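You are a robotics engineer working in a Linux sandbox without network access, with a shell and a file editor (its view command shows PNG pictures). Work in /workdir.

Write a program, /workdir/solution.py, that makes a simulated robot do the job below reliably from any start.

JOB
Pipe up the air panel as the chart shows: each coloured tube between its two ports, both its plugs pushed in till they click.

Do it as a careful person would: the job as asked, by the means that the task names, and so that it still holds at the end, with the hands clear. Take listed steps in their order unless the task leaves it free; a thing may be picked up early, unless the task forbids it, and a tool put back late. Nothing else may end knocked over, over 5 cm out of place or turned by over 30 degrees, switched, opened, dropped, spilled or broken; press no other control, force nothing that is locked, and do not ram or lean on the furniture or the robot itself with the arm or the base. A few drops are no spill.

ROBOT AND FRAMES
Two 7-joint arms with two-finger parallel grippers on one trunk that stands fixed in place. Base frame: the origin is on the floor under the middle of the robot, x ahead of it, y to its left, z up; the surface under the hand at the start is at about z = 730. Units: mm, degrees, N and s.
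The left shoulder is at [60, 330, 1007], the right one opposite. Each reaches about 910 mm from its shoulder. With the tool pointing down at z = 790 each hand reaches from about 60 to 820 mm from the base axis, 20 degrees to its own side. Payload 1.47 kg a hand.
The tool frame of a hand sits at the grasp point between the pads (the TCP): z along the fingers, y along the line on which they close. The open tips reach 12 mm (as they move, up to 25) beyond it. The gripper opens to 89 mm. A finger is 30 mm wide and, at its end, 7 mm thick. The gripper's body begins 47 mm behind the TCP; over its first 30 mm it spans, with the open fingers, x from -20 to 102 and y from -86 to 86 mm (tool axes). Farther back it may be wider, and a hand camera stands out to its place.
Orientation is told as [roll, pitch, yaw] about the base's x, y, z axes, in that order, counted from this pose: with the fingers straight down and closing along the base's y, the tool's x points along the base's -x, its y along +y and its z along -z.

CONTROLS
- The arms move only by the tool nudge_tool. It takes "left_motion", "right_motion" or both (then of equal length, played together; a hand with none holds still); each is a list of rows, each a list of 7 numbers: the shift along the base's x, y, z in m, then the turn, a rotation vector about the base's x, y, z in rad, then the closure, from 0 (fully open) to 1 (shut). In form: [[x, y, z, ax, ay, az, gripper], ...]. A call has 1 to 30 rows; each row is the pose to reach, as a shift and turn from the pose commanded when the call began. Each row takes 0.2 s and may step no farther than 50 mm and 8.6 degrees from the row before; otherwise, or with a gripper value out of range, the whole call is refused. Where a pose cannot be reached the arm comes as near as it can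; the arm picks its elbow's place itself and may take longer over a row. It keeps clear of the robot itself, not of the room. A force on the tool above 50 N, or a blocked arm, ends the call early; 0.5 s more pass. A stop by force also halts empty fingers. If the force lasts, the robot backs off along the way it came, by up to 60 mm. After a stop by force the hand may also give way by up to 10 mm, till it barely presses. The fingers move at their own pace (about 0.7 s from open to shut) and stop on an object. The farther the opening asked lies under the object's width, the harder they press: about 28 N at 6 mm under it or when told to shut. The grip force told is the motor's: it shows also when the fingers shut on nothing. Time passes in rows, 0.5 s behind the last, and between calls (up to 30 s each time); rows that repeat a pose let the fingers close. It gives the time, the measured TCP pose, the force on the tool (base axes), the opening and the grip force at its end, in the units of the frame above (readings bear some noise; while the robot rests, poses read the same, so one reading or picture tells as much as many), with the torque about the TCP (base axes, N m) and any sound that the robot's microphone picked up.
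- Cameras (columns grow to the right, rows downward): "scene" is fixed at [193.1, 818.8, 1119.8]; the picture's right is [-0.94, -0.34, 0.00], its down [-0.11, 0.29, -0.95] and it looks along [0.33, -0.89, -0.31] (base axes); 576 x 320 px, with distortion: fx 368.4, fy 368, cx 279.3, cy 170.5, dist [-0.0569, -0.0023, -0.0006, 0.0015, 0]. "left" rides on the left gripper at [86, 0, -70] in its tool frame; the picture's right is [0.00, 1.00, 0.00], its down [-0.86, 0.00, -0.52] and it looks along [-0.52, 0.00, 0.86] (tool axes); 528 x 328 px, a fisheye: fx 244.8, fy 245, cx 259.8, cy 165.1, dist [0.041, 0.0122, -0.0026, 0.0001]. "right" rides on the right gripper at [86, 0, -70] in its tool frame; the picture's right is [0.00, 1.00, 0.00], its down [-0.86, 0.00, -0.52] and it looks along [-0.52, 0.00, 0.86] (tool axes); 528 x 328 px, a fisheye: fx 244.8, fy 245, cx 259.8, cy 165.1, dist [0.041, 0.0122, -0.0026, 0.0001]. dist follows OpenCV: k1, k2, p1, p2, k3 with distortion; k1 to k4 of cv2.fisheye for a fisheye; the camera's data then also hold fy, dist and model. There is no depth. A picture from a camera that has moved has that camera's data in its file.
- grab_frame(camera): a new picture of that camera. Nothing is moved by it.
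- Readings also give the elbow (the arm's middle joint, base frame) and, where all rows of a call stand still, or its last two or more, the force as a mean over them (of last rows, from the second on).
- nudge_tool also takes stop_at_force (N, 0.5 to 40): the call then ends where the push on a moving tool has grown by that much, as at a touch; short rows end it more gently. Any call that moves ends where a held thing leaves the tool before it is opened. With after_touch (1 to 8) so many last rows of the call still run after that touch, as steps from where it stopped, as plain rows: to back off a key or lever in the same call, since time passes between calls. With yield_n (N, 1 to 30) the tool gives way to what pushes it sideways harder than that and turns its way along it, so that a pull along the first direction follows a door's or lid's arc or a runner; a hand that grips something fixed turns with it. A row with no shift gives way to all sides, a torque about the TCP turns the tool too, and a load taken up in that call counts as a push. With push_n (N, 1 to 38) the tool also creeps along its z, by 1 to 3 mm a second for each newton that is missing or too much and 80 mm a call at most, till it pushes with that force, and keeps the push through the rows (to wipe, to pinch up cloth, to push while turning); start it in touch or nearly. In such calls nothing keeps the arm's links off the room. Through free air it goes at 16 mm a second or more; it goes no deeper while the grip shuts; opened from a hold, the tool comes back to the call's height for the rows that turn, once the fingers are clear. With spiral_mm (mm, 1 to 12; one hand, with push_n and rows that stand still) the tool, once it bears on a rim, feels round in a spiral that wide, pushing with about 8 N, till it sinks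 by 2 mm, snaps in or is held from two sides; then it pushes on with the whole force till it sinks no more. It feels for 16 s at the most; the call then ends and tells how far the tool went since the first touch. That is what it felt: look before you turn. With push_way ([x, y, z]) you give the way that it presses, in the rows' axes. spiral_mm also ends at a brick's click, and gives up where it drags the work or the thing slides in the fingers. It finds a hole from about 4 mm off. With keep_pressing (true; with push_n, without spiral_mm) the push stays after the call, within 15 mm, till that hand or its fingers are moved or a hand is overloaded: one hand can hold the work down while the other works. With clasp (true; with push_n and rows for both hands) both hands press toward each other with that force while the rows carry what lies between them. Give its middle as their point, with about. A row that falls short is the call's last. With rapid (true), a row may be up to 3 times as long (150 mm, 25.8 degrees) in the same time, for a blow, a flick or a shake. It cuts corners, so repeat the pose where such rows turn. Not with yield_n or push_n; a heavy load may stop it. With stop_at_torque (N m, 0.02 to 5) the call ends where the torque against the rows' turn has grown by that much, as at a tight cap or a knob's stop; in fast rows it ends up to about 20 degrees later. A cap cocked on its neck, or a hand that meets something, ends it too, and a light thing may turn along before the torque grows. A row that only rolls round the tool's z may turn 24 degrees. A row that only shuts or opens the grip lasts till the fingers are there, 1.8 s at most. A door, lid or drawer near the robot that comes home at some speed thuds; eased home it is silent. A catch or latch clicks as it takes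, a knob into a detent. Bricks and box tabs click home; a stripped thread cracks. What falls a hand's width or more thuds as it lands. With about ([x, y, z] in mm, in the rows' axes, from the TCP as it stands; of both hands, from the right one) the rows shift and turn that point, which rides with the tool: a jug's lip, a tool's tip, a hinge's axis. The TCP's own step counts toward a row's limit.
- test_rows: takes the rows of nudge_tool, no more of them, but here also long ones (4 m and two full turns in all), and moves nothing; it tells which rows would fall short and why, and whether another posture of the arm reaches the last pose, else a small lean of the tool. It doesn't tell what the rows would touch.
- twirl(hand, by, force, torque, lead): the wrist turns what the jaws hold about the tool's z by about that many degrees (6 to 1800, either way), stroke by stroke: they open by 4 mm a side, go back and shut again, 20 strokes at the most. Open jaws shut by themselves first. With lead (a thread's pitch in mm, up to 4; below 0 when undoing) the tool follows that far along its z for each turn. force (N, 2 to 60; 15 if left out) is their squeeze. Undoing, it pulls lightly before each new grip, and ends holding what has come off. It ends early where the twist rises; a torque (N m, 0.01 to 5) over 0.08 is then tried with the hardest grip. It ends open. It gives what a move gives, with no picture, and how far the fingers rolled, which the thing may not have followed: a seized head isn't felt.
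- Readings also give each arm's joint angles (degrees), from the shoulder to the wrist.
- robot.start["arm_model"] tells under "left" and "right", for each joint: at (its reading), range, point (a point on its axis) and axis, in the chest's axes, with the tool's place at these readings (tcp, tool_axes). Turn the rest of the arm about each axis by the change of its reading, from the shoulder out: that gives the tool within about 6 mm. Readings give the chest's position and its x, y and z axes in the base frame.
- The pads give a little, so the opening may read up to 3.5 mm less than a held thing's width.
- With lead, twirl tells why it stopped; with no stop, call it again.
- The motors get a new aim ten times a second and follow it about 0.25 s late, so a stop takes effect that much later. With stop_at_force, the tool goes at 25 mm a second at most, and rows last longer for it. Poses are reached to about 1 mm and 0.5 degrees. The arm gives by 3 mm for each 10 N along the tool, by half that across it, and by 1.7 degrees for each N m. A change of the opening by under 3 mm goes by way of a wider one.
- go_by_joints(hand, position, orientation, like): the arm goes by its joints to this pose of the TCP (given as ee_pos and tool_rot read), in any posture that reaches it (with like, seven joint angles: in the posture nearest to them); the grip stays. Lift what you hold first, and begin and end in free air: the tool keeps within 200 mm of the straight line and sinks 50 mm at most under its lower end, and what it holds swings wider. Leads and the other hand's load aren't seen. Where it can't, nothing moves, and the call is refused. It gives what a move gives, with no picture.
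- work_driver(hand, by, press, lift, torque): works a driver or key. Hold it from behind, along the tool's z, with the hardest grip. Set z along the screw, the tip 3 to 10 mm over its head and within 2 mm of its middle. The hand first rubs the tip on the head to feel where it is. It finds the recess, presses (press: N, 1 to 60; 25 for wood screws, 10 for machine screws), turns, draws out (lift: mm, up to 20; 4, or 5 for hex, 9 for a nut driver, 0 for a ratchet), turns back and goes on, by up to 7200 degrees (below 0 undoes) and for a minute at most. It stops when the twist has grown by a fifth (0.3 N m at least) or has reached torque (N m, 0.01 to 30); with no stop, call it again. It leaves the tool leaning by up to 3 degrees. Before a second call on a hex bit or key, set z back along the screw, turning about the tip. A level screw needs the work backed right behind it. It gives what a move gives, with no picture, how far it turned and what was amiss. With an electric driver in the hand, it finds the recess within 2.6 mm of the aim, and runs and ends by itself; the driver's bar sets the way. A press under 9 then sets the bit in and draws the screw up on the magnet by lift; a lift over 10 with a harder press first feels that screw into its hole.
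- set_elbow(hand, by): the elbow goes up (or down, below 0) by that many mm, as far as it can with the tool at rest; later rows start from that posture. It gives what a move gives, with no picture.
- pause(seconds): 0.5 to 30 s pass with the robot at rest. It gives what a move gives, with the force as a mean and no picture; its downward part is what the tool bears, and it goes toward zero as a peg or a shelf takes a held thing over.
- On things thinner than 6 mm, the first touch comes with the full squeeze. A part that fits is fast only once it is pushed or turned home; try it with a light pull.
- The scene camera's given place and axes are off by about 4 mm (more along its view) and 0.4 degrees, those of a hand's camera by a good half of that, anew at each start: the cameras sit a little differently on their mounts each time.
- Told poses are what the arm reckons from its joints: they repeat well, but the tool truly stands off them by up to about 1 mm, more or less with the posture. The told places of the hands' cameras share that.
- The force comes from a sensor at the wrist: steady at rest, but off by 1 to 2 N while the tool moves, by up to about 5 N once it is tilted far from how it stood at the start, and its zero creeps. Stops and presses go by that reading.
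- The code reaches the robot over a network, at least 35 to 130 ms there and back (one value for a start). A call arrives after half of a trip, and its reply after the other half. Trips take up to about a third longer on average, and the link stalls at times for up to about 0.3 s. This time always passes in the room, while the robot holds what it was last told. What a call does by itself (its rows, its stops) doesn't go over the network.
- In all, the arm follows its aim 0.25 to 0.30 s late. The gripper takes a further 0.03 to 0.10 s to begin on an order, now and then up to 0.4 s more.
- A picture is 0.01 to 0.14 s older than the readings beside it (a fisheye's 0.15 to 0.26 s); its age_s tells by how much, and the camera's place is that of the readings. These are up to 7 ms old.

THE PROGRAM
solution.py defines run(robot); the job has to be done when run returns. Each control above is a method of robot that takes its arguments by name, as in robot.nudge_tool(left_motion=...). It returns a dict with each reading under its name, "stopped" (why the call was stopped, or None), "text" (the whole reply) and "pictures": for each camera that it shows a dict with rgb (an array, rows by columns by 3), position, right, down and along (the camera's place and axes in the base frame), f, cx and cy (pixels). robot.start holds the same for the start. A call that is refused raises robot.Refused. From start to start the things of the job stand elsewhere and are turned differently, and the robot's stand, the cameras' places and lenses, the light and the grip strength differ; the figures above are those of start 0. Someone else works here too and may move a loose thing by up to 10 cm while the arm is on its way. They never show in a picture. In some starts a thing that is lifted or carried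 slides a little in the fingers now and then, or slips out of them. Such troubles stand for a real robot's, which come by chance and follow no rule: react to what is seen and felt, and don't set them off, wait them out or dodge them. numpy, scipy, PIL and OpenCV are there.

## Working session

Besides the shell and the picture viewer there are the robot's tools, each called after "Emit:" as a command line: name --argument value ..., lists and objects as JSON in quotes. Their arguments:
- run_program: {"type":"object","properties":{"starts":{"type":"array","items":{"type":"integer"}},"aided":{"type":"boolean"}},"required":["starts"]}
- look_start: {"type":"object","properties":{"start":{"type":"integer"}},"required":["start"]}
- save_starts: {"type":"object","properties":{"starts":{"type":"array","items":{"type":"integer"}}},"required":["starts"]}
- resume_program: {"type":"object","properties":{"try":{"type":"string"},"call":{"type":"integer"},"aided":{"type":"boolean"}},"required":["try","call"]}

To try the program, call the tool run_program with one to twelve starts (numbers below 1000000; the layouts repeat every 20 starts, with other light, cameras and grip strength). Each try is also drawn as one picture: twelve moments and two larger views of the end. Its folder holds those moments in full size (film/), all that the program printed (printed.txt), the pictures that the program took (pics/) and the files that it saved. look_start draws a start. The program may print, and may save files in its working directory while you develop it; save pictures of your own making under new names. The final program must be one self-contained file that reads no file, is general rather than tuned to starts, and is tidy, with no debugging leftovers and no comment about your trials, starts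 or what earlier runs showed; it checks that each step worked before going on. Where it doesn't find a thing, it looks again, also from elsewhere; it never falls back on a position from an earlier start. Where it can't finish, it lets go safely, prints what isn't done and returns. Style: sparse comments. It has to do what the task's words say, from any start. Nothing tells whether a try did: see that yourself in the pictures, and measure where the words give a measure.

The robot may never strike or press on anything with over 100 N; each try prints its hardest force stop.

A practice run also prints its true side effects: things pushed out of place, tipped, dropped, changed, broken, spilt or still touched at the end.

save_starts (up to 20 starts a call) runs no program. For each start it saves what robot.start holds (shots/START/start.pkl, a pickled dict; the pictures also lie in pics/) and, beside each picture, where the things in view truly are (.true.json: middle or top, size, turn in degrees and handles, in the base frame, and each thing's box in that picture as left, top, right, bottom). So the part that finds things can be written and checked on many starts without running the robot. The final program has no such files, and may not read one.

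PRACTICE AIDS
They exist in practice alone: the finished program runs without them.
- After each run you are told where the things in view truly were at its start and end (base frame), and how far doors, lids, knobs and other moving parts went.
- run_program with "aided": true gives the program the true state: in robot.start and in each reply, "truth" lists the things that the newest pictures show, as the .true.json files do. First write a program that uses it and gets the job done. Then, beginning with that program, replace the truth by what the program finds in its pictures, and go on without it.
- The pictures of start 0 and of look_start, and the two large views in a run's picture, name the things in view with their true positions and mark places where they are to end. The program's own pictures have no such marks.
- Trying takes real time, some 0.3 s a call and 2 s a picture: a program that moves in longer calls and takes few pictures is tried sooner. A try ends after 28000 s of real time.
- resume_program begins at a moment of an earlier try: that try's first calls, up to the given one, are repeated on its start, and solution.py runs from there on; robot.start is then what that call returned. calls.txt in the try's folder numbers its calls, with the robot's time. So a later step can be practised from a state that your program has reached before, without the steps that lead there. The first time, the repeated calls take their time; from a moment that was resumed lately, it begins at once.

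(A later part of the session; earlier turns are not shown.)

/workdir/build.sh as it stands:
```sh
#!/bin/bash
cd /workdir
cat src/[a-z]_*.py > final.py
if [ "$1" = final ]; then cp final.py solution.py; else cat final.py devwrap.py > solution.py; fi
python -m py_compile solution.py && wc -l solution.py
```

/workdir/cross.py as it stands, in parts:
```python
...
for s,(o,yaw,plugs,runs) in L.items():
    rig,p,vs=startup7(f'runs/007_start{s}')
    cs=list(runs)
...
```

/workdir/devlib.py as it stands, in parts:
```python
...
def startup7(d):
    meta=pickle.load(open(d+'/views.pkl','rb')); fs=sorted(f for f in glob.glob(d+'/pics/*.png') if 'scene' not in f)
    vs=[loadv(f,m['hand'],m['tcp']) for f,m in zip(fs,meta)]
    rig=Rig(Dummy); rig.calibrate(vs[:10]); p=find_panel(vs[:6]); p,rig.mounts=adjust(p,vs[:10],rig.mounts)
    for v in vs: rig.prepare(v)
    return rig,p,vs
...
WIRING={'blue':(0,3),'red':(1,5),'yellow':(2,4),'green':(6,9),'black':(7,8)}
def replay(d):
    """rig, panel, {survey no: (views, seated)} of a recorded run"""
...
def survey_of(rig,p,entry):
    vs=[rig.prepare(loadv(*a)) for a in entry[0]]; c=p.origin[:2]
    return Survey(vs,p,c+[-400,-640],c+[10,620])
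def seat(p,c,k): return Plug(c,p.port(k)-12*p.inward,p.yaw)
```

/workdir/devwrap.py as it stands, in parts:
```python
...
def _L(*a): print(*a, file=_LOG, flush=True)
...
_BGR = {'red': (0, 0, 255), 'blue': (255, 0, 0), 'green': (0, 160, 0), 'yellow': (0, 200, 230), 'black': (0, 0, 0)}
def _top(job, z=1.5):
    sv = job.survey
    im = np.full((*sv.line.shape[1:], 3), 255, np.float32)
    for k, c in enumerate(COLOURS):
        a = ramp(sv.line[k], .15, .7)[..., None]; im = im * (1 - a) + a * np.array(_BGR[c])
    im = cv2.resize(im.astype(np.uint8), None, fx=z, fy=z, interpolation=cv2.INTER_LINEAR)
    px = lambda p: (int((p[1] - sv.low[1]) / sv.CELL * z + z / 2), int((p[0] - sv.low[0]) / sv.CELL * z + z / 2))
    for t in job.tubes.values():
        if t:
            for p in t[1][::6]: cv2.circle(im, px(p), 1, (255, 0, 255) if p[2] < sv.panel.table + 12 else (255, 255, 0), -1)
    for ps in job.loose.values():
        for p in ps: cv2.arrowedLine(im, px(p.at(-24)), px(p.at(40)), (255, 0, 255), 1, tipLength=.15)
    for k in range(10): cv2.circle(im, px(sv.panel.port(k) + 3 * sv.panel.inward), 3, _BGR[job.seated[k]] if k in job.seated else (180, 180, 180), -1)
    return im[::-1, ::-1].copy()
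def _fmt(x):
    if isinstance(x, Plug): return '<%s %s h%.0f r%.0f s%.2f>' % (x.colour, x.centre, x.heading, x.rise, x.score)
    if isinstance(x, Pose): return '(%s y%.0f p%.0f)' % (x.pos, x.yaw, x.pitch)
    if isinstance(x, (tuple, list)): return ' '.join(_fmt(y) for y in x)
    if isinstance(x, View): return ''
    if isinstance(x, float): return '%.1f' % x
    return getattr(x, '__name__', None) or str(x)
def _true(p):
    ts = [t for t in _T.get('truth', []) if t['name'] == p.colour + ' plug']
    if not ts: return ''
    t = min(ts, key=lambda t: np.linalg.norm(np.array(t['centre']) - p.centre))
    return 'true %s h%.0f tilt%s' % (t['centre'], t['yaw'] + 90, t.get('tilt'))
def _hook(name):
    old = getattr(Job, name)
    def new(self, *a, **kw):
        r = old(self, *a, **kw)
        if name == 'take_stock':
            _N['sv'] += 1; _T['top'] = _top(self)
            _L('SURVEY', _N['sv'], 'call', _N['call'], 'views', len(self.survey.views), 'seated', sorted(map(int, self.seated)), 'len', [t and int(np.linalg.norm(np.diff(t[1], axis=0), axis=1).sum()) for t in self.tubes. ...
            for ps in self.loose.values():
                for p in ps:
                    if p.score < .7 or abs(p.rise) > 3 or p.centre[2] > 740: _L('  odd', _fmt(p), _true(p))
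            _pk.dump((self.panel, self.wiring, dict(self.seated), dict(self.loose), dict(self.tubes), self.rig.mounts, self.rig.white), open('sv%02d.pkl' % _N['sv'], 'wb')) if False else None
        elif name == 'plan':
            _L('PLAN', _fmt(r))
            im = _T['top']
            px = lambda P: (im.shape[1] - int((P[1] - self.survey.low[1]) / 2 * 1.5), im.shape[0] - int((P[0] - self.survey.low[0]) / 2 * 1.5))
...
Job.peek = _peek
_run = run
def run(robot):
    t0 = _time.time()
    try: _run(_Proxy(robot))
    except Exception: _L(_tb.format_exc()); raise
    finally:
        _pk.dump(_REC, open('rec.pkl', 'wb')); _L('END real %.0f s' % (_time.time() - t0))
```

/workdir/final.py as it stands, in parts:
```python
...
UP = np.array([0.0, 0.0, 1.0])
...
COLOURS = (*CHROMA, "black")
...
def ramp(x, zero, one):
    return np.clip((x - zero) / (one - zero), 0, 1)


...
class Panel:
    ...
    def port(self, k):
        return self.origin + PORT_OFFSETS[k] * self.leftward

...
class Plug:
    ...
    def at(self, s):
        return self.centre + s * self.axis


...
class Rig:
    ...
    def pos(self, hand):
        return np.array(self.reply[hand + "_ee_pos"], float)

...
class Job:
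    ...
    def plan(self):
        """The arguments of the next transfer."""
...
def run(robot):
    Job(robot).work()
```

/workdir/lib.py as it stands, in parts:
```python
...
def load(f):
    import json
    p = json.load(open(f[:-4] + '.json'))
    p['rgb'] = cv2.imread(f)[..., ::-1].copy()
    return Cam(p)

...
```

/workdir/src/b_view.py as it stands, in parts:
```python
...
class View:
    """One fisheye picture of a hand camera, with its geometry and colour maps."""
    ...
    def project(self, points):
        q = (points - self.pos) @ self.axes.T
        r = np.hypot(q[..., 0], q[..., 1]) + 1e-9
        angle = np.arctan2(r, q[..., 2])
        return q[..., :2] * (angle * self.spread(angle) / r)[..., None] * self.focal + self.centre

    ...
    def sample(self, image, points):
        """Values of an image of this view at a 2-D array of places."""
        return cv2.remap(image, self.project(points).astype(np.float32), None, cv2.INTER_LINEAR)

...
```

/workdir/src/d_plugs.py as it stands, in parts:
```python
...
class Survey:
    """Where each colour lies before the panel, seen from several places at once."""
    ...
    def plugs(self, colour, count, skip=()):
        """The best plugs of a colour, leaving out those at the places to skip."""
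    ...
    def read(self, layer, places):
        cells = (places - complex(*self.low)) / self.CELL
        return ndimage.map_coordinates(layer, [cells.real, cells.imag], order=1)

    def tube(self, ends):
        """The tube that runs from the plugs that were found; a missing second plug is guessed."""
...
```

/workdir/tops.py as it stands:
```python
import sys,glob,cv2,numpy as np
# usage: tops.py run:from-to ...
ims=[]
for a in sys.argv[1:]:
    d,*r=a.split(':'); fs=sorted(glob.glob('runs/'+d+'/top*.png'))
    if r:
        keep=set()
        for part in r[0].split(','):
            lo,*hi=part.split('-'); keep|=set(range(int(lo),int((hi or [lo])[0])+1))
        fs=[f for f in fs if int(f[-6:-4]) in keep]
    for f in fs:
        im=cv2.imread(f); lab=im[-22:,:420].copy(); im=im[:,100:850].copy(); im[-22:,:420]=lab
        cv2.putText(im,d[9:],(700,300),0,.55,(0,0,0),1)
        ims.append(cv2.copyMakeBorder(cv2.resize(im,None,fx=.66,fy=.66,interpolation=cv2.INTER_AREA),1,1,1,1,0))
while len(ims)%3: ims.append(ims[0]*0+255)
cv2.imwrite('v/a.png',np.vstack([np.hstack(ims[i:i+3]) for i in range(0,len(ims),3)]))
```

```bash
cd /workdir; python - <<'E'
s=open('devwrap.py').read()
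a=s.index('def _top('); b=s.index('_run = run')
s=s[:a]+'''def _top(job, z=1.5):
    sv, P = job.survey, job.plan
    im = np.full((*sv.line.shape[1:], 3), 255, np.float32)
    for k, c in enumerate(COLOURS):
        a = ramp(sv.line[k], .15, .7)[..., None]; im = im * (1 - a) + a * np.array(_BGR[c])
    im = cv2.resize(im.astype(np.uint8), None, fx=z, fy=z, interpolation=cv2.INTER_LINEAR)
    px = lambda p: (int((p[1] - sv.low[1]) / sv.CELL * z + z / 2), int((p[0] - sv.low[0]) / sv.CELL * z + z / 2))
    for t in P.tubes.values():
        for p in t.run[::4]: cv2.circle(im, px(p), 1, (255, 0, 255) if p[2] < sv.panel.table + 12 else (255, 255, 0), -1)
    for ps in P.loose.values():
        for p in ps: cv2.arrowedLine(im, px(p.at(-24)), px(p.at(40)), (255, 0, 255), 1, tipLength=.15)
    for c, ks in P.wiring.items():
        for k in ks: cv2.circle(im, px(sv.panel.port(k) + 3 * sv.panel.inward), 3, _BGR[c] if k in P.seated else (180, 180, 180), -1)
    return im[::-1, ::-1].copy()
def _fmt(x):
    if isinstance(x, Plug): return '<%s %s h%.0f r%.0f s%.2f>' % (x.colour, x.centre, x.heading, x.rise, x.score)
    if isinstance(x, Pose): return '(%s y%.0f p%.0f)' % (x.pos, x.yaw, x.pitch)
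    if isinstance(x, Move): return '%s %s y%.0f lead %.0f port %s at %s to %s%s' % (x.hand, x.plug.colour, x.grasp.yaw, x.lead, x.port, x.grasp.pos[:2].round(), x.end.pos[:2].round(), ' land %s h%.0f' % (x.landing.centre[:2].round(), x.landing.heading) if x.landing else '')
    if isinstance(x, (tuple, list)): return ' '.join(_fmt(y) for y in x)
    if isinstance(x, View): return ''
    if isinstance(x, float): return '%.1f' % x
    return getattr(x, '__name__', None) or str(x)
def _true(p):
    ts = [t for t in _T.get('truth', []) if t['name'] == p.colour + ' plug']
    if not ts: return ''
    t = min(ts, key=lambda t: np.linalg.norm(np.array(t['centre']) - p.centre))
    return 'true %s h%.0f tilt%s' % (t['centre'], t['yaw'] + 90, t.get('tilt'))
def _hook(name):
    old = getattr(Job, name)
    def new(self, *a, **kw):
        if name == 'next_move' and (_N['sv'] > _CAP or _N.get('fail', 0) > _FAILS): raise SystemError('dev cap')
        r = old(self, *a, **kw)
        if name == 'take_stock':
            _N['sv'] += 1; _T['top'] = _top(self); cv2.imwrite('top%02d.png' % _N['sv'], _T['top'])
            _L('SURVEY', _N['sv'], 'call', _N['call'], 'views', len(self.survey.views), 'seated', sorted(map(int, self.plan.seated)))
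            for ps in self.plan.loose.values():
                for p in ps:
                    if p.score < .55 or abs(p.rise) > 3 or p.centre[2] > 740: _L('  odd', _fmt(p), _true(p))
        elif name == 'next_move':
            _L('PLAN', _fmt(r))
            im = _T['top']
            px = lambda P: (im.shape[1] - int((P[1] - self.survey.low[1]) / 2 * 1.5), im.shape[0] - int((P[0] - self.survey.low[0]) / 2 * 1.5))
            if r:
                cv2.circle(im, px(r.grasp.pos), 13, (0, 0, 255), 2); cv2.circle(im, px(r.end.pos), 6, (255, 0, 0), 2)
                if r.landing: cv2.arrowedLine(im, px(r.landing.at(-24)), px(r.landing.at(30)), (0, 140, 255), 2)
            cv2.putText(im, '%d %s' % (_N['sv'], r and '%s %s yaw %.0f lead %.0f port %s' % (r.hand, r.plug.colour, r.grasp.yaw, r.lead, r.port)), (4, im.shape[0] - 6), 0, .55, (0, 0, 160), 1); cv2.imwrite('top%02d.png' % _N['sv'], im)
        elif name == 'looks_seated':
            if not r: _L('  looks_seated False', a)
        else:
            _L('  ' + name, '->', _fmt(r), _true(r) if name == 'look_closely' and isinstance(r, Plug) else '')
            if name == 'carry_out' and not r: _N['fail'] = _N.get('fail', 0) + 1
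        return r
    new.__name__ = name
    setattr(Job, name, new)
_CAP, _FAILS = 20, 4
for _n in ('take_stock', 'next_move', 'look_closely', 'pick', 'pinch', 'carry', 'sight', 'insert', 'carry_out', 'press_again', 'looks_seated', 'locate_panel', 'read_wiring'):
    if hasattr(Job, _n): _hook(_n)
'''+s[b:]
s=s.replace("    except Exception: _L(_tb.format_exc()); raise","    except SystemError: _L('DEV CAP')\n    except Exception: _L(_tb.format_exc()); raise")
open('devwrap.py','w').write(s)
E
./build.sh; python -m pyflakes final.py 2>&1 | head
cat > brief.sh <<'E'
#!/bin/bash
# per run: one line per move
for d in runs/$1*; do echo "== $d $(grep -E '^END|DEV CAP' $d/log.txt | tr '\n' ' ') moves $(grep -c '^PLAN' $d/log.txt) pinches $(grep '^PLAN' $d/log.txt | grep -vc 'lead 0 ') $(grep SURVEY $d/log.txt | tail -1 | sed 's/.*seated//')"
awk '/^SURVEY/{n=$2} /^PLAN/{p=$0; shown=0} /False|-> None|PLAN None|SHORT|REFUSED|Error|Traceback|odd|thud|slip|left the/{ if ($0 !~ /^      test/ && $0 !~ /carry_out/) { if(!shown && $0 !~ /odd/){print n, p; shown=1} print "   " n " " $0} }' $d/log.txt | cut -c1-${2:-150}; done
E
```

```text
1341 solution.py
python3.13: No module named pyflakes
```

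Emit:
run_program --starts '[0,2,13,17,1,5,8,19]' --aided true

```text
start 0: the program ran to its end; ended at 749 s after 357 calls; force stops 0; side effects: none; picture: runs/013_start0/film.png
truly, at the start (base frame, mm): blue air tube middle [421.0, 26.0, 735.0]; blue plug middle [547.0, 61.0, 736.0], turned -92.0 degrees; blue plug middle [551.0, -22.0, 737.0], turned -92.0 degrees; red air tube middle [456.0, -377.0, 733.0]; red plug middle [556.0, -286.0, 736.0], turned -67.0 degrees; red plug middle [591.0, -369.0, 736.0], turned -67.0 degrees; yellow air tube middle [310.0, 295.0, 730.0]; yellow plug middle [430.0, 355.0, 736.0], turned -82.0 degrees; yellow plug middle [442.0, 267.0, 736.0], turned -82.0 degrees; green air tube middle [458.0, 32.0, 734.0]; green plug middle [561.0, 123.0, 736.0], turned -67.0 degrees; green plug middle [591.0, 37.0, 736.0], turned -68.0 degrees; black air tube middle [421.0, -186.0, 733.0]; black plug middle [501.0, -77.0, 736.0], turned -56.0 degrees; black plug middle [551.0, -152.0, 736.0], turned -56.0 degrees
truly, at the end (base frame, mm): blue air tube middle [573.0, 151.0, 762.0]; blue plug middle [623.0, 329.0, 775.0], turned -89.0 degrees; blue plug middle [624.0, 45.0, 774.0], turned 76.0 degrees; red air tube middle [519.0, 100.0, 757.0]; red plug middle [624.0, -40.0, 775.0], turned 90.0 degrees; red plug middle [624.0, 245.0, 775.0], turned 91.0 degrees; yellow air tube middle [501.0, 73.0, 751.0]; yellow plug middle [624.0, 140.0, 775.0], turned -90.0 degrees; yellow plug middle [624.0, 0.0, 775.0], turned -90.0 degrees; green air tube middle [513.0, -197.0, 758.0]; green plug middle [624.0, -80.0, 775.0], turned -88.0 degrees; green plug middle [624.0, -320.0, 775.0], turned -91.0 degrees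; black air tube middle [500.0, -148.0, 751.0]; black plug middle [624.0, -120.0, 775.0], turned -90.0 degrees; black plug middle [623.0, -190.0, 775.0], turned -90.0 degrees

start 2: the program ran to its end; ended at 700 s after 316 calls; force stops 0; side effects: none; picture: runs/013_start2/film.png
truly, at the start (base frame, mm): blue air tube middle [393.0, -11.0, 736.0]; blue plug middle [527.0, -15.0, 736.0], turned -113.0 degrees; blue plug middle [492.0, -98.0, 736.0], turned -113.0 degrees; red air tube middle [269.0, -387.0, 731.0]; red plug middle [381.0, -312.0, 736.0], turned -76.0 degrees; red plug middle [403.0, -398.0, 736.0], turned -76.0 degrees; yellow air tube middle [362.0, 148.0, 733.0]; yellow plug middle [479.0, 202.0, 736.0], turned -83.0 degrees; yellow plug middle [498.0, 114.0, 736.0], turned -83.0 degrees; green air tube middle [307.0, 27.0, 733.0]; green plug middle [392.0, 145.0, 737.0], turned -54.0 degrees; green plug middle [446.0, 26.0, 736.0], turned -68.0 degrees; black air tube middle [323.0, -203.0, 733.0]; black plug middle [454.0, -169.0, 736.0], turned -95.0 degrees; black plug middle [446.0, -259.0, 736.0], turned -95.0 degrees
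truly, at the end (base frame, mm): blue air tube middle [470.0, 138.0, 754.0]; blue plug middle [574.0, 280.0, 775.0], turned -90.0 degrees; blue plug middle [574.0, -5.0, 775.0], turned -90.0 degrees; red air tube middle [468.0, 52.0, 756.0]; red plug middle [574.0, 195.0, 775.0], turned -90.0 degrees; red plug middle [574.0, -90.0, 775.0], turned -90.0 degrees; yellow air tube middle [453.0, 33.0, 749.0]; yellow plug middle [574.0, 90.0, 775.0], turned -90.0 degrees; yellow plug middle [574.0, -50.0, 775.0], turned -90.0 degrees; green air tube middle [461.0, -254.0, 753.0]; green plug middle [574.0, -130.0, 775.0], turned -90.0 degrees; green plug middle [574.0, -370.0, 775.0], turned -90.0 degrees; black air tube middle [461.0, -237.0, 752.0]; black plug middle [574.0, -170.0, 775.0], turned -90.0 degrees; black plug middle [574.0, -240.0, 775.0], turned -90.0 degrees

start 13: the program ran to its end; ended at 718 s after 335 calls; force stops 0; side effects: none; picture: runs/013_start13/film.png
truly, at the start (base frame, mm): blue air tube middle [332.0, -37.0, 733.0]; blue plug middle [431.0, 56.0, 736.0], turned -66.0 degrees; blue plug middle [467.0, -26.0, 736.0], turned -66.0 degrees; red air tube middle [264.0, -220.0, 733.0]; red plug middle [369.0, -136.0, 736.0], turned -71.0 degrees; red plug middle [399.0, -221.0, 736.0], turned -71.0 degrees; yellow air tube middle [290.0, 309.0, 734.0]; yellow plug middle [398.0, 391.0, 736.0], turned -72.0 degrees; yellow plug middle [426.0, 305.0, 737.0], turned -73.0 degrees; green air tube middle [366.0, 242.0, 733.0]; green plug middle [495.0, 283.0, 736.0], turned -92.0 degrees; green plug middle [492.0, 193.0, 736.0], turned -92.0 degrees; black air tube middle [253.0, -41.0, 733.0]; black plug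 middle [358.0, 41.0, 736.0], turned -76.0 degrees; black plug middle [388.0, -43.0, 736.0], turned -68.0 degrees; tube chart middle [773.0, 68.0, 863.0], turned -78.0 degrees
truly, at the end (base frame, mm): blue air tube middle [420.0, 236.0, 752.0]; blue plug middle [524.0, 380.0, 775.0], turned -90.0 degrees; blue plug middle [524.0, 95.0, 775.0], turned -90.0 degrees; red air tube middle [417.0, 151.0, 757.0]; red plug middle [524.0, 295.0, 775.0], turned -90.0 degrees; red plug middle [523.0, 10.0, 775.0], turned -90.0 degrees; yellow air tube middle [402.0, 127.0, 751.0]; yellow plug middle [524.0, 190.0, 775.0], turned -90.0 degrees; yellow plug middle [524.0, 50.0, 775.0], turned -90.0 degrees; green air tube middle [411.0, -149.0, 753.0]; green plug middle [524.0, -30.0, 775.0], turned -90.0 degrees; green plug middle [524.0, -270.0, 775.0], turned -90.0 degrees; black air tube middle [409.0, -134.0, 753.0]; black plug middle [524.0, -70.0, 775.0], turned -90.0 degrees; black plug middle [524.0, -140.0, 775.0], turned -90.0 degrees

start 17: the program ran to its end; ended at 687 s after 328 calls; force stops 0; side effects: none; picture: runs/013_start17/film.png
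truly, at the start (base frame, mm): blue air tube middle [422.0, 44.0, 734.0]; blue plug middle [510.0, 147.0, 736.0], turned -59.0 degrees; blue plug middle [555.0, 69.0, 736.0], turned -64.0 degrees; red air tube middle [385.0, -103.0, 734.0]; red plug middle [514.0, -62.0, 736.0], turned -93.0 degrees; red plug middle [511.0, -152.0, 736.0], turned -92.0 degrees; yellow air tube middle [437.0, 511.0, 733.0]; yellow plug middle [570.0, 484.0, 736.0], turned -121.0 degrees; yellow plug middle [523.0, 406.0, 736.0], turned -121.0 degrees; green air tube middle [322.0, 107.0, 731.0]; green plug middle [437.0, 177.0, 736.0], turned -78.0 degrees; green plug middle [456.0, 91.0, 737.0], turned -78.0 degrees; black air tube middle [452.0, -41.0, 734.0]; black plug middle [589.0, -28.0, 736.0], turned -105.0 degrees; black plug middle [564.0, -114.0, 736.0], turned -102.0 degrees
truly, at the end (base frame, mm): blue air tube middle [519.0, 286.0, 756.0]; blue plug middle [624.0, 430.0, 775.0], turned -90.0 degrees; blue plug middle [624.0, 145.0, 775.0], turned -90.0 degrees; red air tube middle [520.0, 206.0, 753.0]; red plug middle [624.0, 345.0, 775.0], turned -90.0 degrees; red plug middle [624.0, 60.0, 775.0], turned -90.0 degrees; yellow air tube middle [501.0, 167.0, 752.0]; yellow plug middle [624.0, 240.0, 775.0], turned -90.0 degrees; yellow plug middle [624.0, 100.0, 775.0], turned -90.0 degrees; green air tube middle [511.0, -103.0, 752.0]; green plug middle [624.0, 20.0, 774.0], turned -90.0 degrees; green plug middle [624.0, -220.0, 775.0], turned -90.0 degrees; black air tube middle [512.0, -87.0, 751.0]; black plug middle [624.0, -20.0, 775.0], turned -90.0 degrees; black plug middle [624.0, -90.0, 775.0], turned -90.0 degrees

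start 1: the program ran to its end; ended at 792 s after 351 calls; force stops 0; side effects: none; picture: runs/013_start1/film.png
truly, at the start (base frame, mm): blue air tube middle [463.0, 37.0, 733.0]; blue plug middle [588.0, 86.0, 736.0], turned -88.0 degrees; blue plug middle [591.0, -4.0, 736.0], turned -88.0 degrees; red air tube middle [453.0, -273.0, 733.0]; red plug middle [542.0, -171.0, 736.0], turned -61.0 degrees; red plug middle [586.0, -250.0, 736.0], turned -61.0 degrees; yellow air tube middle [428.0, 501.0, 733.0]; yellow plug middle [561.0, 524.0, 736.0], turned -100.0 degrees; yellow plug middle [546.0, 435.0, 736.0], turned -100.0 degrees; green air tube middle [377.0, 310.0, 733.0]; green plug middle [506.0, 349.0, 736.0], turned -93.0 degrees; green plug middle [502.0, 259.0, 736.0], turned -93.0 degrees; black air tube middle [366.0, 59.0, 734.0]; black plug middle [469.0, 145.0, 736.0], turned -69.0 degrees; black plug middle [501.0, 62.0, 736.0], turned -70.0 degrees
truly, at the end (base frame, mm): blue air tube middle [520.0, 335.0, 752.0]; blue plug middle [624.0, 480.0, 775.0], turned -90.0 degrees; blue plug middle [624.0, 195.0, 775.0], turned -90.0 degrees; red air tube middle [518.0, 251.0, 757.0]; red plug middle [624.0, 395.0, 775.0], turned -89.0 degrees; red plug middle [624.0, 110.0, 775.0], turned -90.0 degrees; yellow air tube middle [504.0, 235.0, 749.0]; yellow plug middle [624.0, 290.0, 775.0], turned -90.0 degrees; yellow plug middle [624.0, 150.0, 775.0], turned -90.0 degrees; green air tube middle [511.0, -48.0, 751.0]; green plug middle [624.0, 70.0, 775.0], turned -90.0 degrees; green plug middle [624.0, -170.0, 775.0], turned -90.0 degrees; black air tube middle [500.0, 3.0, 753.0]; black plug middle [624.0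, 30.0, 775.0], turned -90.0 degrees; black plug middle [624.0, -40.0, 775.0], turned -90.0 degrees

start 5: the program ran to its end; ended at 710 s after 317 calls; force stops 0; side effects: none; picture: runs/013_start5/film.png
truly, at the start (base frame, mm): blue air tube middle [316.0, 137.0, 733.0]; blue plug middle [444.0, 181.0, 736.0], turned -90.0 degrees; blue plug middle [443.0, 91.0, 736.0], turned -90.0 degrees; red air tube middle [269.0, -217.0, 733.0]; red plug middle [373.0, -131.0, 736.0], turned -69.0 degrees; red plug middle [404.0, -215.0, 736.0], turned -69.0 degrees; yellow air tube middle [338.0, 483.0, 733.0]; yellow plug middle [471.0, 507.0, 736.0], turned -99.0 degrees; yellow plug middle [457.0, 418.0, 736.0], turned -99.0 degrees; green air tube middle [270.0, 283.0, 733.0]; green plug middle [401.0, 313.0, 736.0], turned -97.0 degrees; green plug middle [391.0, 224.0, 736.0], turned -97.0 degrees; black air tube middle [260.0, 25.0, 733.0]; black plug middle [351.0, 126.0, 737.0], turned -61.0 degrees; black plug middle [394.0, 47.0, 736.0], turned -61.0 degrees; tube chart middle [785.0, 65.0, 863.0], turned -96.0 degrees
truly, at the end (base frame, mm): blue air tube middle [419.0, 337.0, 753.0]; blue plug middle [524.0, 480.0, 775.0], turned -90.0 degrees; blue plug middle [524.0, 195.0, 775.0], turned -90.0 degrees; red air tube middle [418.0, 251.0, 756.0]; red plug middle [523.0, 395.0, 775.0], turned -90.0 degrees; red plug middle [524.0, 110.0, 775.0], turned -90.0 degrees; yellow air tube middle [402.0, 222.0, 749.0]; yellow plug middle [524.0, 290.0, 775.0], turned -90.0 degrees; yellow plug middle [524.0, 150.0, 775.0], turned -90.0 degrees; green air tube middle [411.0, -49.0, 755.0]; green plug middle [524.0,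 70.0, 775.0], turned -90.0 degrees; green plug middle [524.0, -170.0, 775.0], turned -90.0 degrees; black air tube middle [408.0, -34.0, 754.0]; black plug middle [524.0, 30.0, 775.0], turned -90.0 degrees; black plug middle [523.0, -40.0, 775.0], turned -90.0 degrees

start 8: the program ran to its end; ended at 707 s after 322 calls; force stops 0; side effects: none; picture: runs/013_start8/film.png
truly, at the start (base frame, mm): blue air tube middle [443.0, 143.0, 734.0]; blue plug middle [552.0, 221.0, 736.0], turned -72.0 degrees; blue plug middle [579.0, 134.0, 736.0], turned -73.0 degrees; red air tube middle [460.0, -88.0, 733.0]; red plug middle [591.0, -119.0, 736.0], turned -123.0 degrees; red plug middle [543.0, -195.0, 736.0], turned -123.0 degrees; yellow air tube middle [439.0, 442.0, 733.0]; yellow plug middle [521.0, 550.0, 736.0], turned -57.0 degrees; yellow plug middle [570.0, 475.0, 736.0], turned -57.0 degrees; green air tube middle [408.0, 298.0, 733.0]; green plug middle [523.0, 368.0, 736.0], turned -79.0 degrees; green plug middle [541.0, 279.0, 736.0], turned -79.0 degrees; black air tube middle [407.0, 61.0, 734.0]; black plug middle [541.0, 80.0, 737.0], turned -102.0 degrees; black plug middle [523.0, -9.0, 736.0], turned -103.0 degrees
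truly, at the end (base frame, mm): blue air tube middle [519.0, 336.0, 752.0]; blue plug middle [624.0, 480.0, 775.0], turned -90.0 degrees; blue plug middle [624.0, 195.0, 775.0], turned -90.0 degrees; red air tube middle [519.0, 256.0, 755.0]; red plug middle [624.0, 395.0, 775.0], turned -90.0 degrees; red plug middle [624.0, 110.0, 775.0], turned -90.0 degrees; yellow air tube middle [501.0, 223.0, 750.0]; yellow plug middle [624.0, 290.0, 775.0], turned -90.0 degrees; yellow plug middle [624.0, 150.0, 775.0], turned -90.0 degrees; green air tube middle [512.0, -49.0, 749.0]; green plug middle [624.0, 70.0, 775.0], turned -90.0 degrees; green plug middle [624.0, -170.0, 775.0], turned -90.0 degrees; black air tube middle [500.0, -12.0, 754.0]; black plug middle [624.0, 30.0, 775.0], turned -90.0 degrees; black plug middle [624.0, -40.0, 775.0], turned -90.0 degrees

start 19: the program ran to its end; ended at 784 s after 380 calls; force stops 0; side effects: none; picture: runs/013_start19/film.png
truly, at the start (base frame, mm): blue air tube middle [449.0, 32.0, 733.0]; blue plug middle [552.0, 119.0, 736.0], turned -69.0 degrees; blue plug middle [584.0, 35.0, 736.0], turned -69.0 degrees; red air tube middle [406.0, -220.0, 733.0]; red plug middle [532.0, -172.0, 736.0], turned -89.0 degrees; red plug middle [534.0, -262.0, 736.0], turned -89.0 degrees; yellow air tube middle [492.0, 500.0, 733.0]; yellow plug middle [627.0, 493.0, 736.0], turned -112.0 degrees; yellow plug middle [593.0, 410.0, 736.0], turned -112.0 degrees; green air tube middle [413.0, 167.0, 733.0]; green plug middle [510.0, 261.0, 736.0], turned -65.0 degrees; green plug middle [547.0, 180.0, 736.0], turned -65.0 degrees; black air tube middle [502.0, -122.0, 736.0]; black plug middle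 [603.0, -39.0, 736.0], turned -68.0 degrees; black plug middle [637.0, -122.0, 736.0], turned -68.0 degrees
truly, at the end (base frame, mm): blue air tube middle [570.0, 287.0, 752.0]; blue plug middle [674.0, 430.0, 775.0], turned -90.0 degrees; blue plug middle [674.0, 145.0, 775.0], turned -90.0 degrees; red air tube middle [569.0, 202.0, 753.0]; red plug middle [674.0, 345.0, 775.0], turned -90.0 degrees; red plug middle [674.0, 60.0, 775.0], turned -90.0 degrees; yellow air tube middle [551.0, 169.0, 752.0]; yellow plug middle [674.0, 240.0, 775.0], turned -90.0 degrees; yellow plug middle [674.0, 100.0, 775.0], turned -90.0 degrees; green air tube middle [560.0, -98.0, 755.0]; green plug middle [674.0, 20.0, 775.0], turned -90.0 degrees; green plug middle [674.0, -220.0, 775.0], turned -90.0 degrees; black air tube middle [552.0, -45.0, 753.0]; black plug middle [674.0, -20.0, 775.0], turned -90.0 degrees; black plug middle [674.0, -90.0, 775.0], turned -90.0 degrees
```

```bash
cd /workdir; ./build.sh final; cp -r src src_v3; ./brief.sh 013; python tops.py 013_start0
```

```text
1248 solution.py
== runs/013_start0 END real 1518 s  moves 12 pinches 2  [0, 1, 2, 3, 4, 5, 6, 7, 8, 9]
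5 PLAN left blue y-15 lead 27 port None at [561. -21.] to [393.  74.] land [444.  74.] h-0
   5   carry -> False 
== runs/013_start1 END real 1512 s  moves 11 pinches 0  [0, 1, 2, 3, 4, 5, 6, 7, 8, 9]
   2   odd <blue [589.   -5.4 735.4] h1 r-0 s0.41> true [591.0, -4.0, 736.0] h2 tilt90
3 PLAN left yellow y-10 lead 0 port 2 at [555. 524.] to [581. 288.] land [524. 149.] h-0
   3     #87 t=179 l [592.4, 564.1, 900.4] [0.3, 10.7, -8.6] F [-0.3, -0.5, 0.1] w 88.8 j [-63, 109, -175]   SHORT
   6   odd <blue [589.6  -5.7 735.4] h1 r0 s0.48> true [591.0, -4.0, 736.0] h2 tilt90
== runs/013_start13 END real 1425 s  moves 11 pinches 1  [0, 1, 2, 3, 4, 5, 6, 7, 8, 9]
   6   odd <green [490.3 194.8 735.9] h-168 r13 s0.51> true [492.0, 193.0, 737.0] h-2 tilt90
== runs/013_start17 END real 1359 s  moves 10 pinches 0  [0, 1, 2, 3, 4, 5, 6, 7, 8, 9]
7 PLAN right green y58 lead 0 port 6 at [434. 179.] to [580.  19.] land [ 523. -216.] h-0
   7     #209 t=441 r [501.5, 158.1, 899.8] [-0.1, 10.9, 54.6] F [-0.2, 0.3, -0.6] w 88.5 j [37, 58, -176]   SHORT
9 PLAN left yellow y-31 lead 0 port 4 at [516. 410.] to [580.  99.] land [404. 234.] h-0
   9     #271 t=570 l [576.6, 435.9, 898.7] [-0.1, 10.8, -28.7] F [0.3, -0.5, 0.4] w 88.9 j [-60, 112, -175]   SHORT
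== runs/013_start19 END real 1450 s  moves 12 pinches 1  [0, 1, 2, 3, 4, 5, 6, 7, 8, 9]
6 PLAN left blue y-57 lead 0 port 3 at [548. 156.] to [630. 144.]
   6     #177 t=383 l [602.8, 169.2, 901.0] [-0.3, 10.4, -51.2] F [0.6, 1.1, -0.2] w 88.8 j [-26, 109, -175]   SHORT
== runs/013_start2 END real 1301 s  moves 10 pinches 0  [0, 1, 2, 3, 4, 5, 6, 7, 8, 9]
== runs/013_start5 END real 1314 s  moves 10 pinches 0  [0, 1, 2, 3, 4, 5, 6, 7, 8, 9]
   6   odd <blue [440.7  90.7 735.9] h-3 r-0 s0.49> true [442.0, 91.0, 737.0] h-2 tilt90
== runs/013_start8 END real 1408 s  moves 10 pinches 0  [0, 1, 2, 3, 4, 5, 6, 7, 8, 9]
9 PLAN left red y-32 lead 0 port 1 at [ 585. -116.] to [581. 394.] land [504. 104.] h-0
   9     #264 t=580 l [590.6, -62.7, 900.4] [0.4, 10.6, -29.4] F [-1.0, -0.3, 0.5] w 88.9 j [29, 30, -167]   SHORT
```

View /workdir/v/a.png

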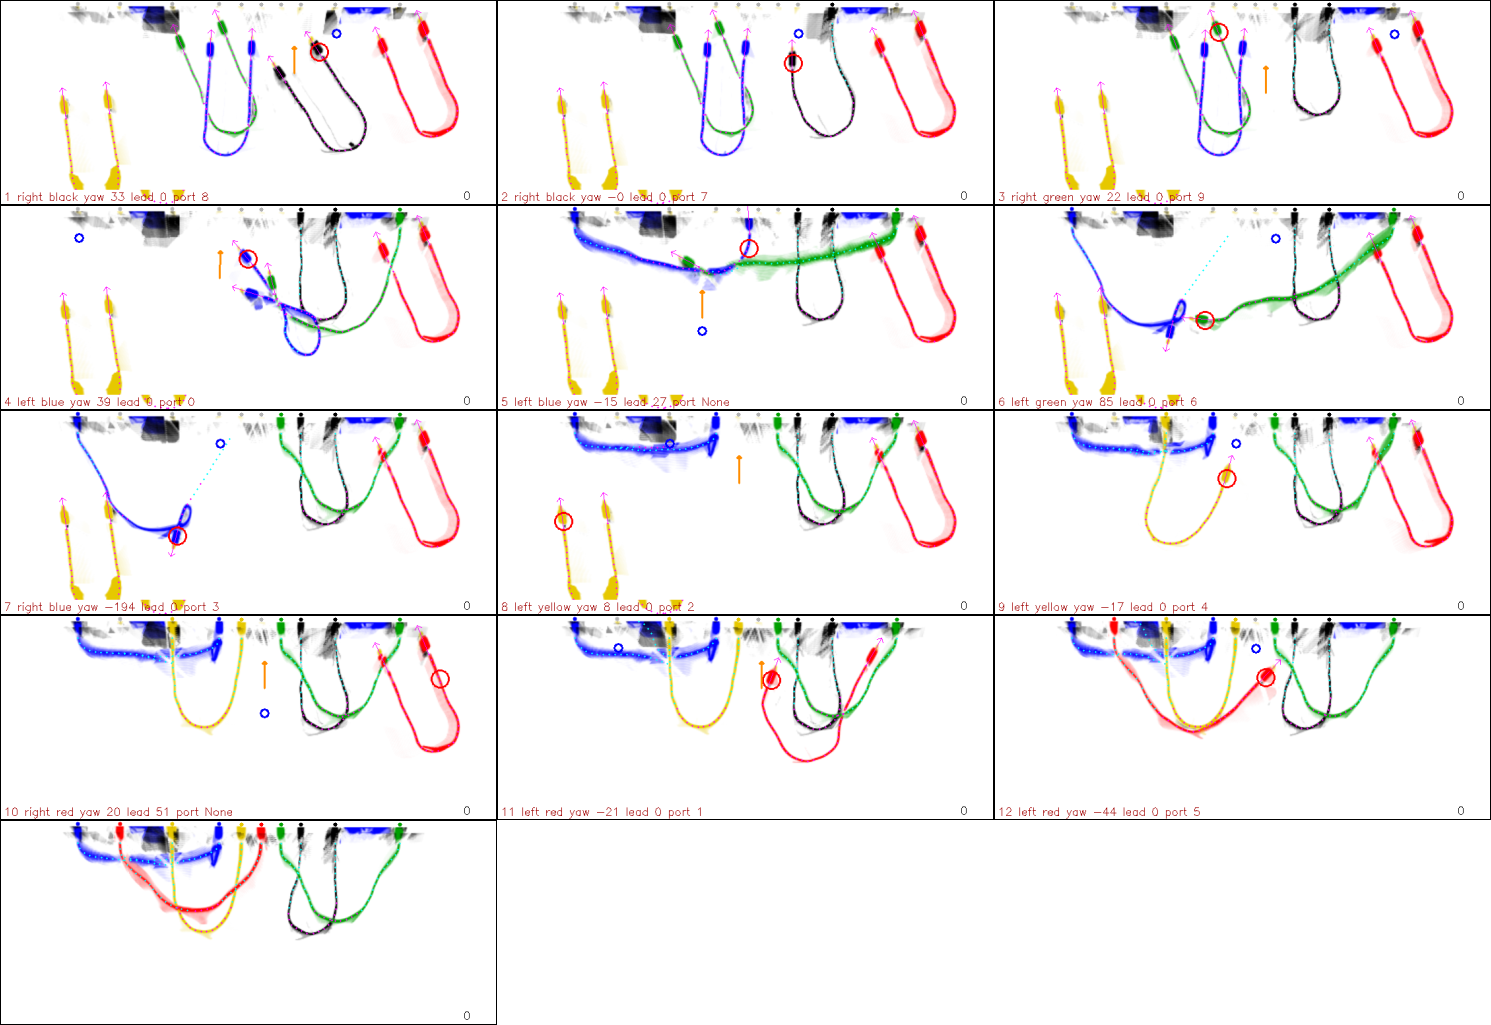

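```bash
cd /workdir; cat > t14.py <<'E'
from devlib import *
D={}
for s in (0,1,2,5,8,10,12,13,15,17,19):
    rig,p,vs=startup7(f'runs/007_start{s}'); c=p.origin[:2]
    sv=Survey(vs[6:10],p,c+[-400,-640],c+[10,620])
    T={k:sv.tube(sv.plugs(k,2)) for k in COLOURS}
    for v in sv.views: del v.maps,v.brass
    D['7_%d'%s]=(p,sv.views,{k:([(e.colour,e.centre,e.heading,e.rise,e.score) for e in t.ends],t.run) for k,t in T.items()})
for s in (0,1,2,5,8,13,17,19):
    rig,p,S=replay(f'013_start{s}'); sv=survey_of(rig,p,S[2]); T={}
    for c,ports in WIRING.items():
        ends=[seat(p,c,k) for k in ports if k in S[2][1]]
        T[c]=sv.tube(ends+sv.plugs(c,2-len(ends),[e.centre for e in ends]))
    for v in sv.views: del v.maps,v.brass
    D['13_%d'%s]=(p,sv.views,{k:([(e.colour,e.centre,e.heading,e.rise,e.score) for e in t.ends],t.run) for k,t in T.items()})
pickle.dump({k:((p.origin,p.yaw),[v.__dict__ for v in vs],T) for k,(p,vs,T) in D.items()},open('cr.pkl','wb'))
E
time python t14.py
cat > t15.py <<'E'
from devlib import *
D=pickle.load(open('cr.pkl','rb'))
def mk(d): v=View.__new__(View); v.__dict__=d; return v
def crossings(a,b):
    p,q=a[:,0]+1j*a[:,1],b[:,0]+1j*b[:,1]
    r,s,d=np.diff(p)[:,None],np.diff(q)[None],q[None,:-1]-p[:-1,None]
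    den=(r.conj()*s).imag+1e-9
    t,u=(d.conj()*s).imag/den,(d.conj()*r).imag/den
    return zip(*np.nonzero((t>=0)&(t<1)&(u>=0)&(u<1)&(abs(r)<2*STEP)&(abs(s)<2*STEP)))
def strip(view,run,i):
    s=np.clip(i+np.arange(-10,10.1,1/3),0,len(run)-1)
    line=np.stack([np.interp(s,np.arange(len(run)),run[:,k]) for k in range(3)],-1)
    line[:,2]=np.median(line[:,2])
    across=np.cross(np.gradient(line,axis=0),UP); across/=np.linalg.norm(across,axis=1,keepdims=True)+1e-6
    return line[:,None]+across[:,None]*np.arange(-9,9.1,1.)[:,None]
def over(views,a,i,b,j):
    tot=0;W=0
    for v in views:
        S=[strip(v,a,i),strip(v,b,j)]
        if min(v.sample(v.clear,s).mean() for s in S)<.97: continue
        img=v.rgb.astype(np.float32); R=[v.sample(img,s) for s in S]
        ground=np.median(np.concatenate(R).reshape(-1,3),0)
        inks=[]
        for r in R:
            d=r[:,5:-5]-ground; k=np.linalg.norm(d,axis=-1).argmax(1)
            inks.append(np.median(d[np.arange(len(d)),k],0))
        M=np.linalg.pinv(np.array(inks))
        dips=[((r[20:-20,5:-5]-ground)@M[:,n]).max(1).min() for n,r in enumerate(R)]
        w=(250/np.linalg.norm(v.pos-a[i]))**4; tot+=w*(dips[0]-dips[1]); W+=w
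    return tot/(W+1e-6)
tiles=[]
for name,((o,yaw),vs,T) in D.items():
    p=Panel(o,yaw); vs=[mk(v) for v in vs]; cs=list(T); out=[]
    for n,a in enumerate(cs):
        for b in cs[n+1:]:
            for i,j in crossings(T[a][1],T[b][1]):
                P=T[a][1][i]; sc=over(vs,T[a][1],i,T[b][1],j)
                out.append('%s>%s %.2f'%((a,b,sc) if sc>0 else (b,a,-sc)))
                best=sorted([v for v in vs if v.sample(v.clear,P[None,None])[0,0]>.9],key=lambda v:np.linalg.norm(v.pos-P))
                if not best: continue
                v=best[0]; u,w=v.project(P)
                im=cv2.resize(cv2.getRectSubPix(v.rgb,(26,26),(float(u),float(w)))[...,::-1],None,fx=5,fy=5,interpolation=cv2.INTER_CUBIC)
                cv2.putText(im,'%s %s %.2f'%(name,(a if sc>0 else b)[:3],abs(sc)),(2,12),0,.42,(255,255,255),1); tiles.append(im)
    print(name,*out,sep=' | ')
while len(tiles)%11: tiles.append(tiles[0]*0)
cv2.imwrite('v/a.png',np.vstack([np.hstack(tiles[i:i+11]) for i in range(0,len(tiles),11)]))
E
python t15.py
```

```text
7_0 | blue>green 1.04 | green>blue 0.92 | blue>green 1.09
7_1 | black>blue 0.57
7_2 | green>yellow 0.76 | blue>green 1.02
7_5 | black>blue 0.78
7_8 | black>blue 0.72 | blue>black 0.93
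7_10 | black>blue 0.62
7_12 | green>blue 0.92
7_13 | yellow>green 0.70 | yellow>green 0.81 | black>blue 0.62
7_15
7_17 | red>black 0.97 | green>blue 1.38 | black>blue 0.61
7_19 | black>red 0.74
13_0 | blue>green 1.15 | green>blue 0.86 | blue>green 0.92
13_1
13_2 | blue>green 0.96 | green>yellow 0.76
13_5
13_8 | black>blue 0.70 | black>red 0.25 | black>red 0.60
13_13 | blue>yellow 1.67 | blue>green 0.80 | blue>green 0.85 | yellow>green 1.31 | yellow>green 0.84
13_17 | red>black 0.95 | green>black 1.01 | green>black 1.58
13_19 | black>blue 0.54 | black>blue 0.53
real	1m58.025s
user	2m23.666s
sys	0m1.617s
```

View /workdir/v/a.png

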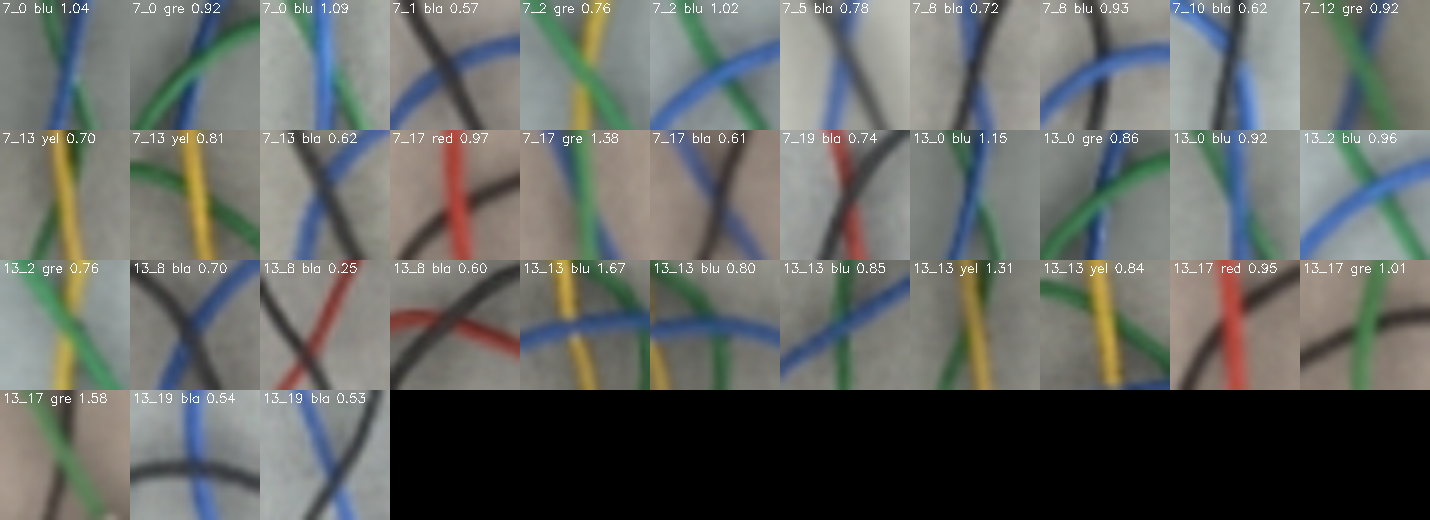

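```bash
cd /workdir; cat > ins.py <<'E'
import re,sys,glob
import numpy as np
for d in sorted(glob.glob('runs/'+sys.argv[1]+'*')):
    t=open(d+'/log.txt').read(); out=[]
    for blk in t.split('PLAN ')[1:]:
        a=re.search(r'pick -> <(\w+) \[\s*(\S+)\s+(\S+)\s+(\S+)\s*\] h\S+ r(\S+)',blk); b=re.search(r'sight -> <(\w+) \[\s*(\S+)\s+(\S+)\s+(\S+)\s*\] h\S+ r(\S+) s(\S+)>',blk)
        if not(a and b): continue
        seg=blk[b.end():blk.index('insert ->')] if 'insert ->' in blk else ''
        out.append('%s%+.0f/%s/%d'%(a[1][:3],float(b[2])-float(a[2]),b[5],seg.count('    #')))
    print(d[5:],*out)
E
python ins.py 013; sed -n '/sight ->/,/carry_out/p' runs/013_start2/log.txt | head -12 | cut -c1-190
```

```text
013_start0 bla+0/3/3 bla+0/3/3 gre+2/-0/3 blu+1/-1/3 gre+1/-1/3 blu+4/9/4 yel+1/2/3 yel+2/1/3 red+2/3/3 red+0/-1/3
013_start1 bla+1/4/3 bla-0/3/3 yel+1/3/3 yel+1/1/3 gre+1/1/3 gre+1/-0/3 blu-0/1/3 blu+1/0/3 red+2/0/3 red+1/-3/4
013_start13 blu-1/-1/3 blu+1/-1/3 bla-1/3/3 bla-0/2/3 yel+1/1/3 yel+0/-0/3 gre-0/-1/3 red+1/-0/3 red+0/0/3 gre+1/-0/3
013_start17 blu+0/-0/3 blu+1/-1/3 bla-1/3/3 bla-1/3/3 red+0/0/3 red+1/-0/3 gre-0/-1/4 gre+1/-1/3 yel+0/1/3 yel+2/2/3
013_start19 bla-1/2/3 bla-1/3/3 gre+1/-1/3 gre+0/-2/3 blu+0/-0/3 blu+2/-0/3 red+1/-1/3 red+1/-0/3 yel+1/-0/3 yel+1/1/3
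013_start2 bla-0/3/3 bla-0/2/3 gre+1/-1/3 gre+1/-0/3 yel+0/1/3 yel+1/0/3 blu-0/-1/3 blu+1/-0/3 red+0/0/3 red+1/-0/3
013_start5 bla-0/1/3 bla-1/2/3 yel+0/1/3 yel+1/1/3 gre+2/-1/3 gre+1/-0/3 blu+1/-0/3 blu+1/-0/3 red+2/-0/3 red+1/-2/3
013_start8 bla+1/4/3 bla-0/2/3 blu+1/0/3 blu+1/-1/3 yel+1/2/3 yel+1/1/3 gre+1/1/3 gre+1/-1/3 red+0/1/3 red+1/-0/3
  sight -> <black [  6.5  -0.1 -20.1] h0 r3 s0.92> [ 584.6 -169.9  774.9] [-86.1  -0.2  75. ] 
    #43 t=98 r [549.2, -170.7, 794.0] [0.3, 0.3, -0.3] F [-0.3, -0.1, -0.2] w 12.8 j [-35, 59, -131]   
    #44 t=100 r [549.5, -169.9, 794.0] [0.0, -0.2, 0.2] F [-0.2, -0.2, -0.2] w 12.8 j [-35, 59, -131]   
    #45 t=103 r [566.3, -169.9, 794.3] [-0.1, 0.1, 0.1] F [-0.1, -0.1, -0.9] w 12.8 j [-33, 57, -132] snap stopped in row 13 (right hand): the force on the tool changed by as mu 
  insert -> True 
    #46 t=104 r [566.7, -169.9, 794.6] [-0.1, 0.1, 0.1] F [-0.1, -0.3, -0.1] w 24.4 j [-33, 57, -132]   
    #47 t=106 r [566.6, -169.8, 879.4] [-0.1, 0.1, 0.1] F [0.3, -0.1, -0.2] w 24.4 j [-38, 66, -137]   
    #48 t=108 r [463.9, -169.8, 938.5] [0.2, -0.3, 0.0] F [-0.1, -0.3, 0.2] w 88.8 j [-76, 104, -138]   
  carry_out -> True 
  sight -> <black [  5.5  -0.2 -19.5] h0 r2 s0.92> [ 584.7 -240.4  775.1] [-86.   -0.3  75. ] 
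    #70 t=144 r [550.5, -239.8, 793.2] [-0.1, 0.1, 0.2] F [-0.1, -0.2, -0.2] w 12.8 j [-49, 65, -135]   
    #71 t=146 r [549.8, -240.9, 794.1] [-0.1, 0.1, 0.3] F [-0.1, -0.2, 0.1] w 12.8 j [-50, 66, -135]   
```

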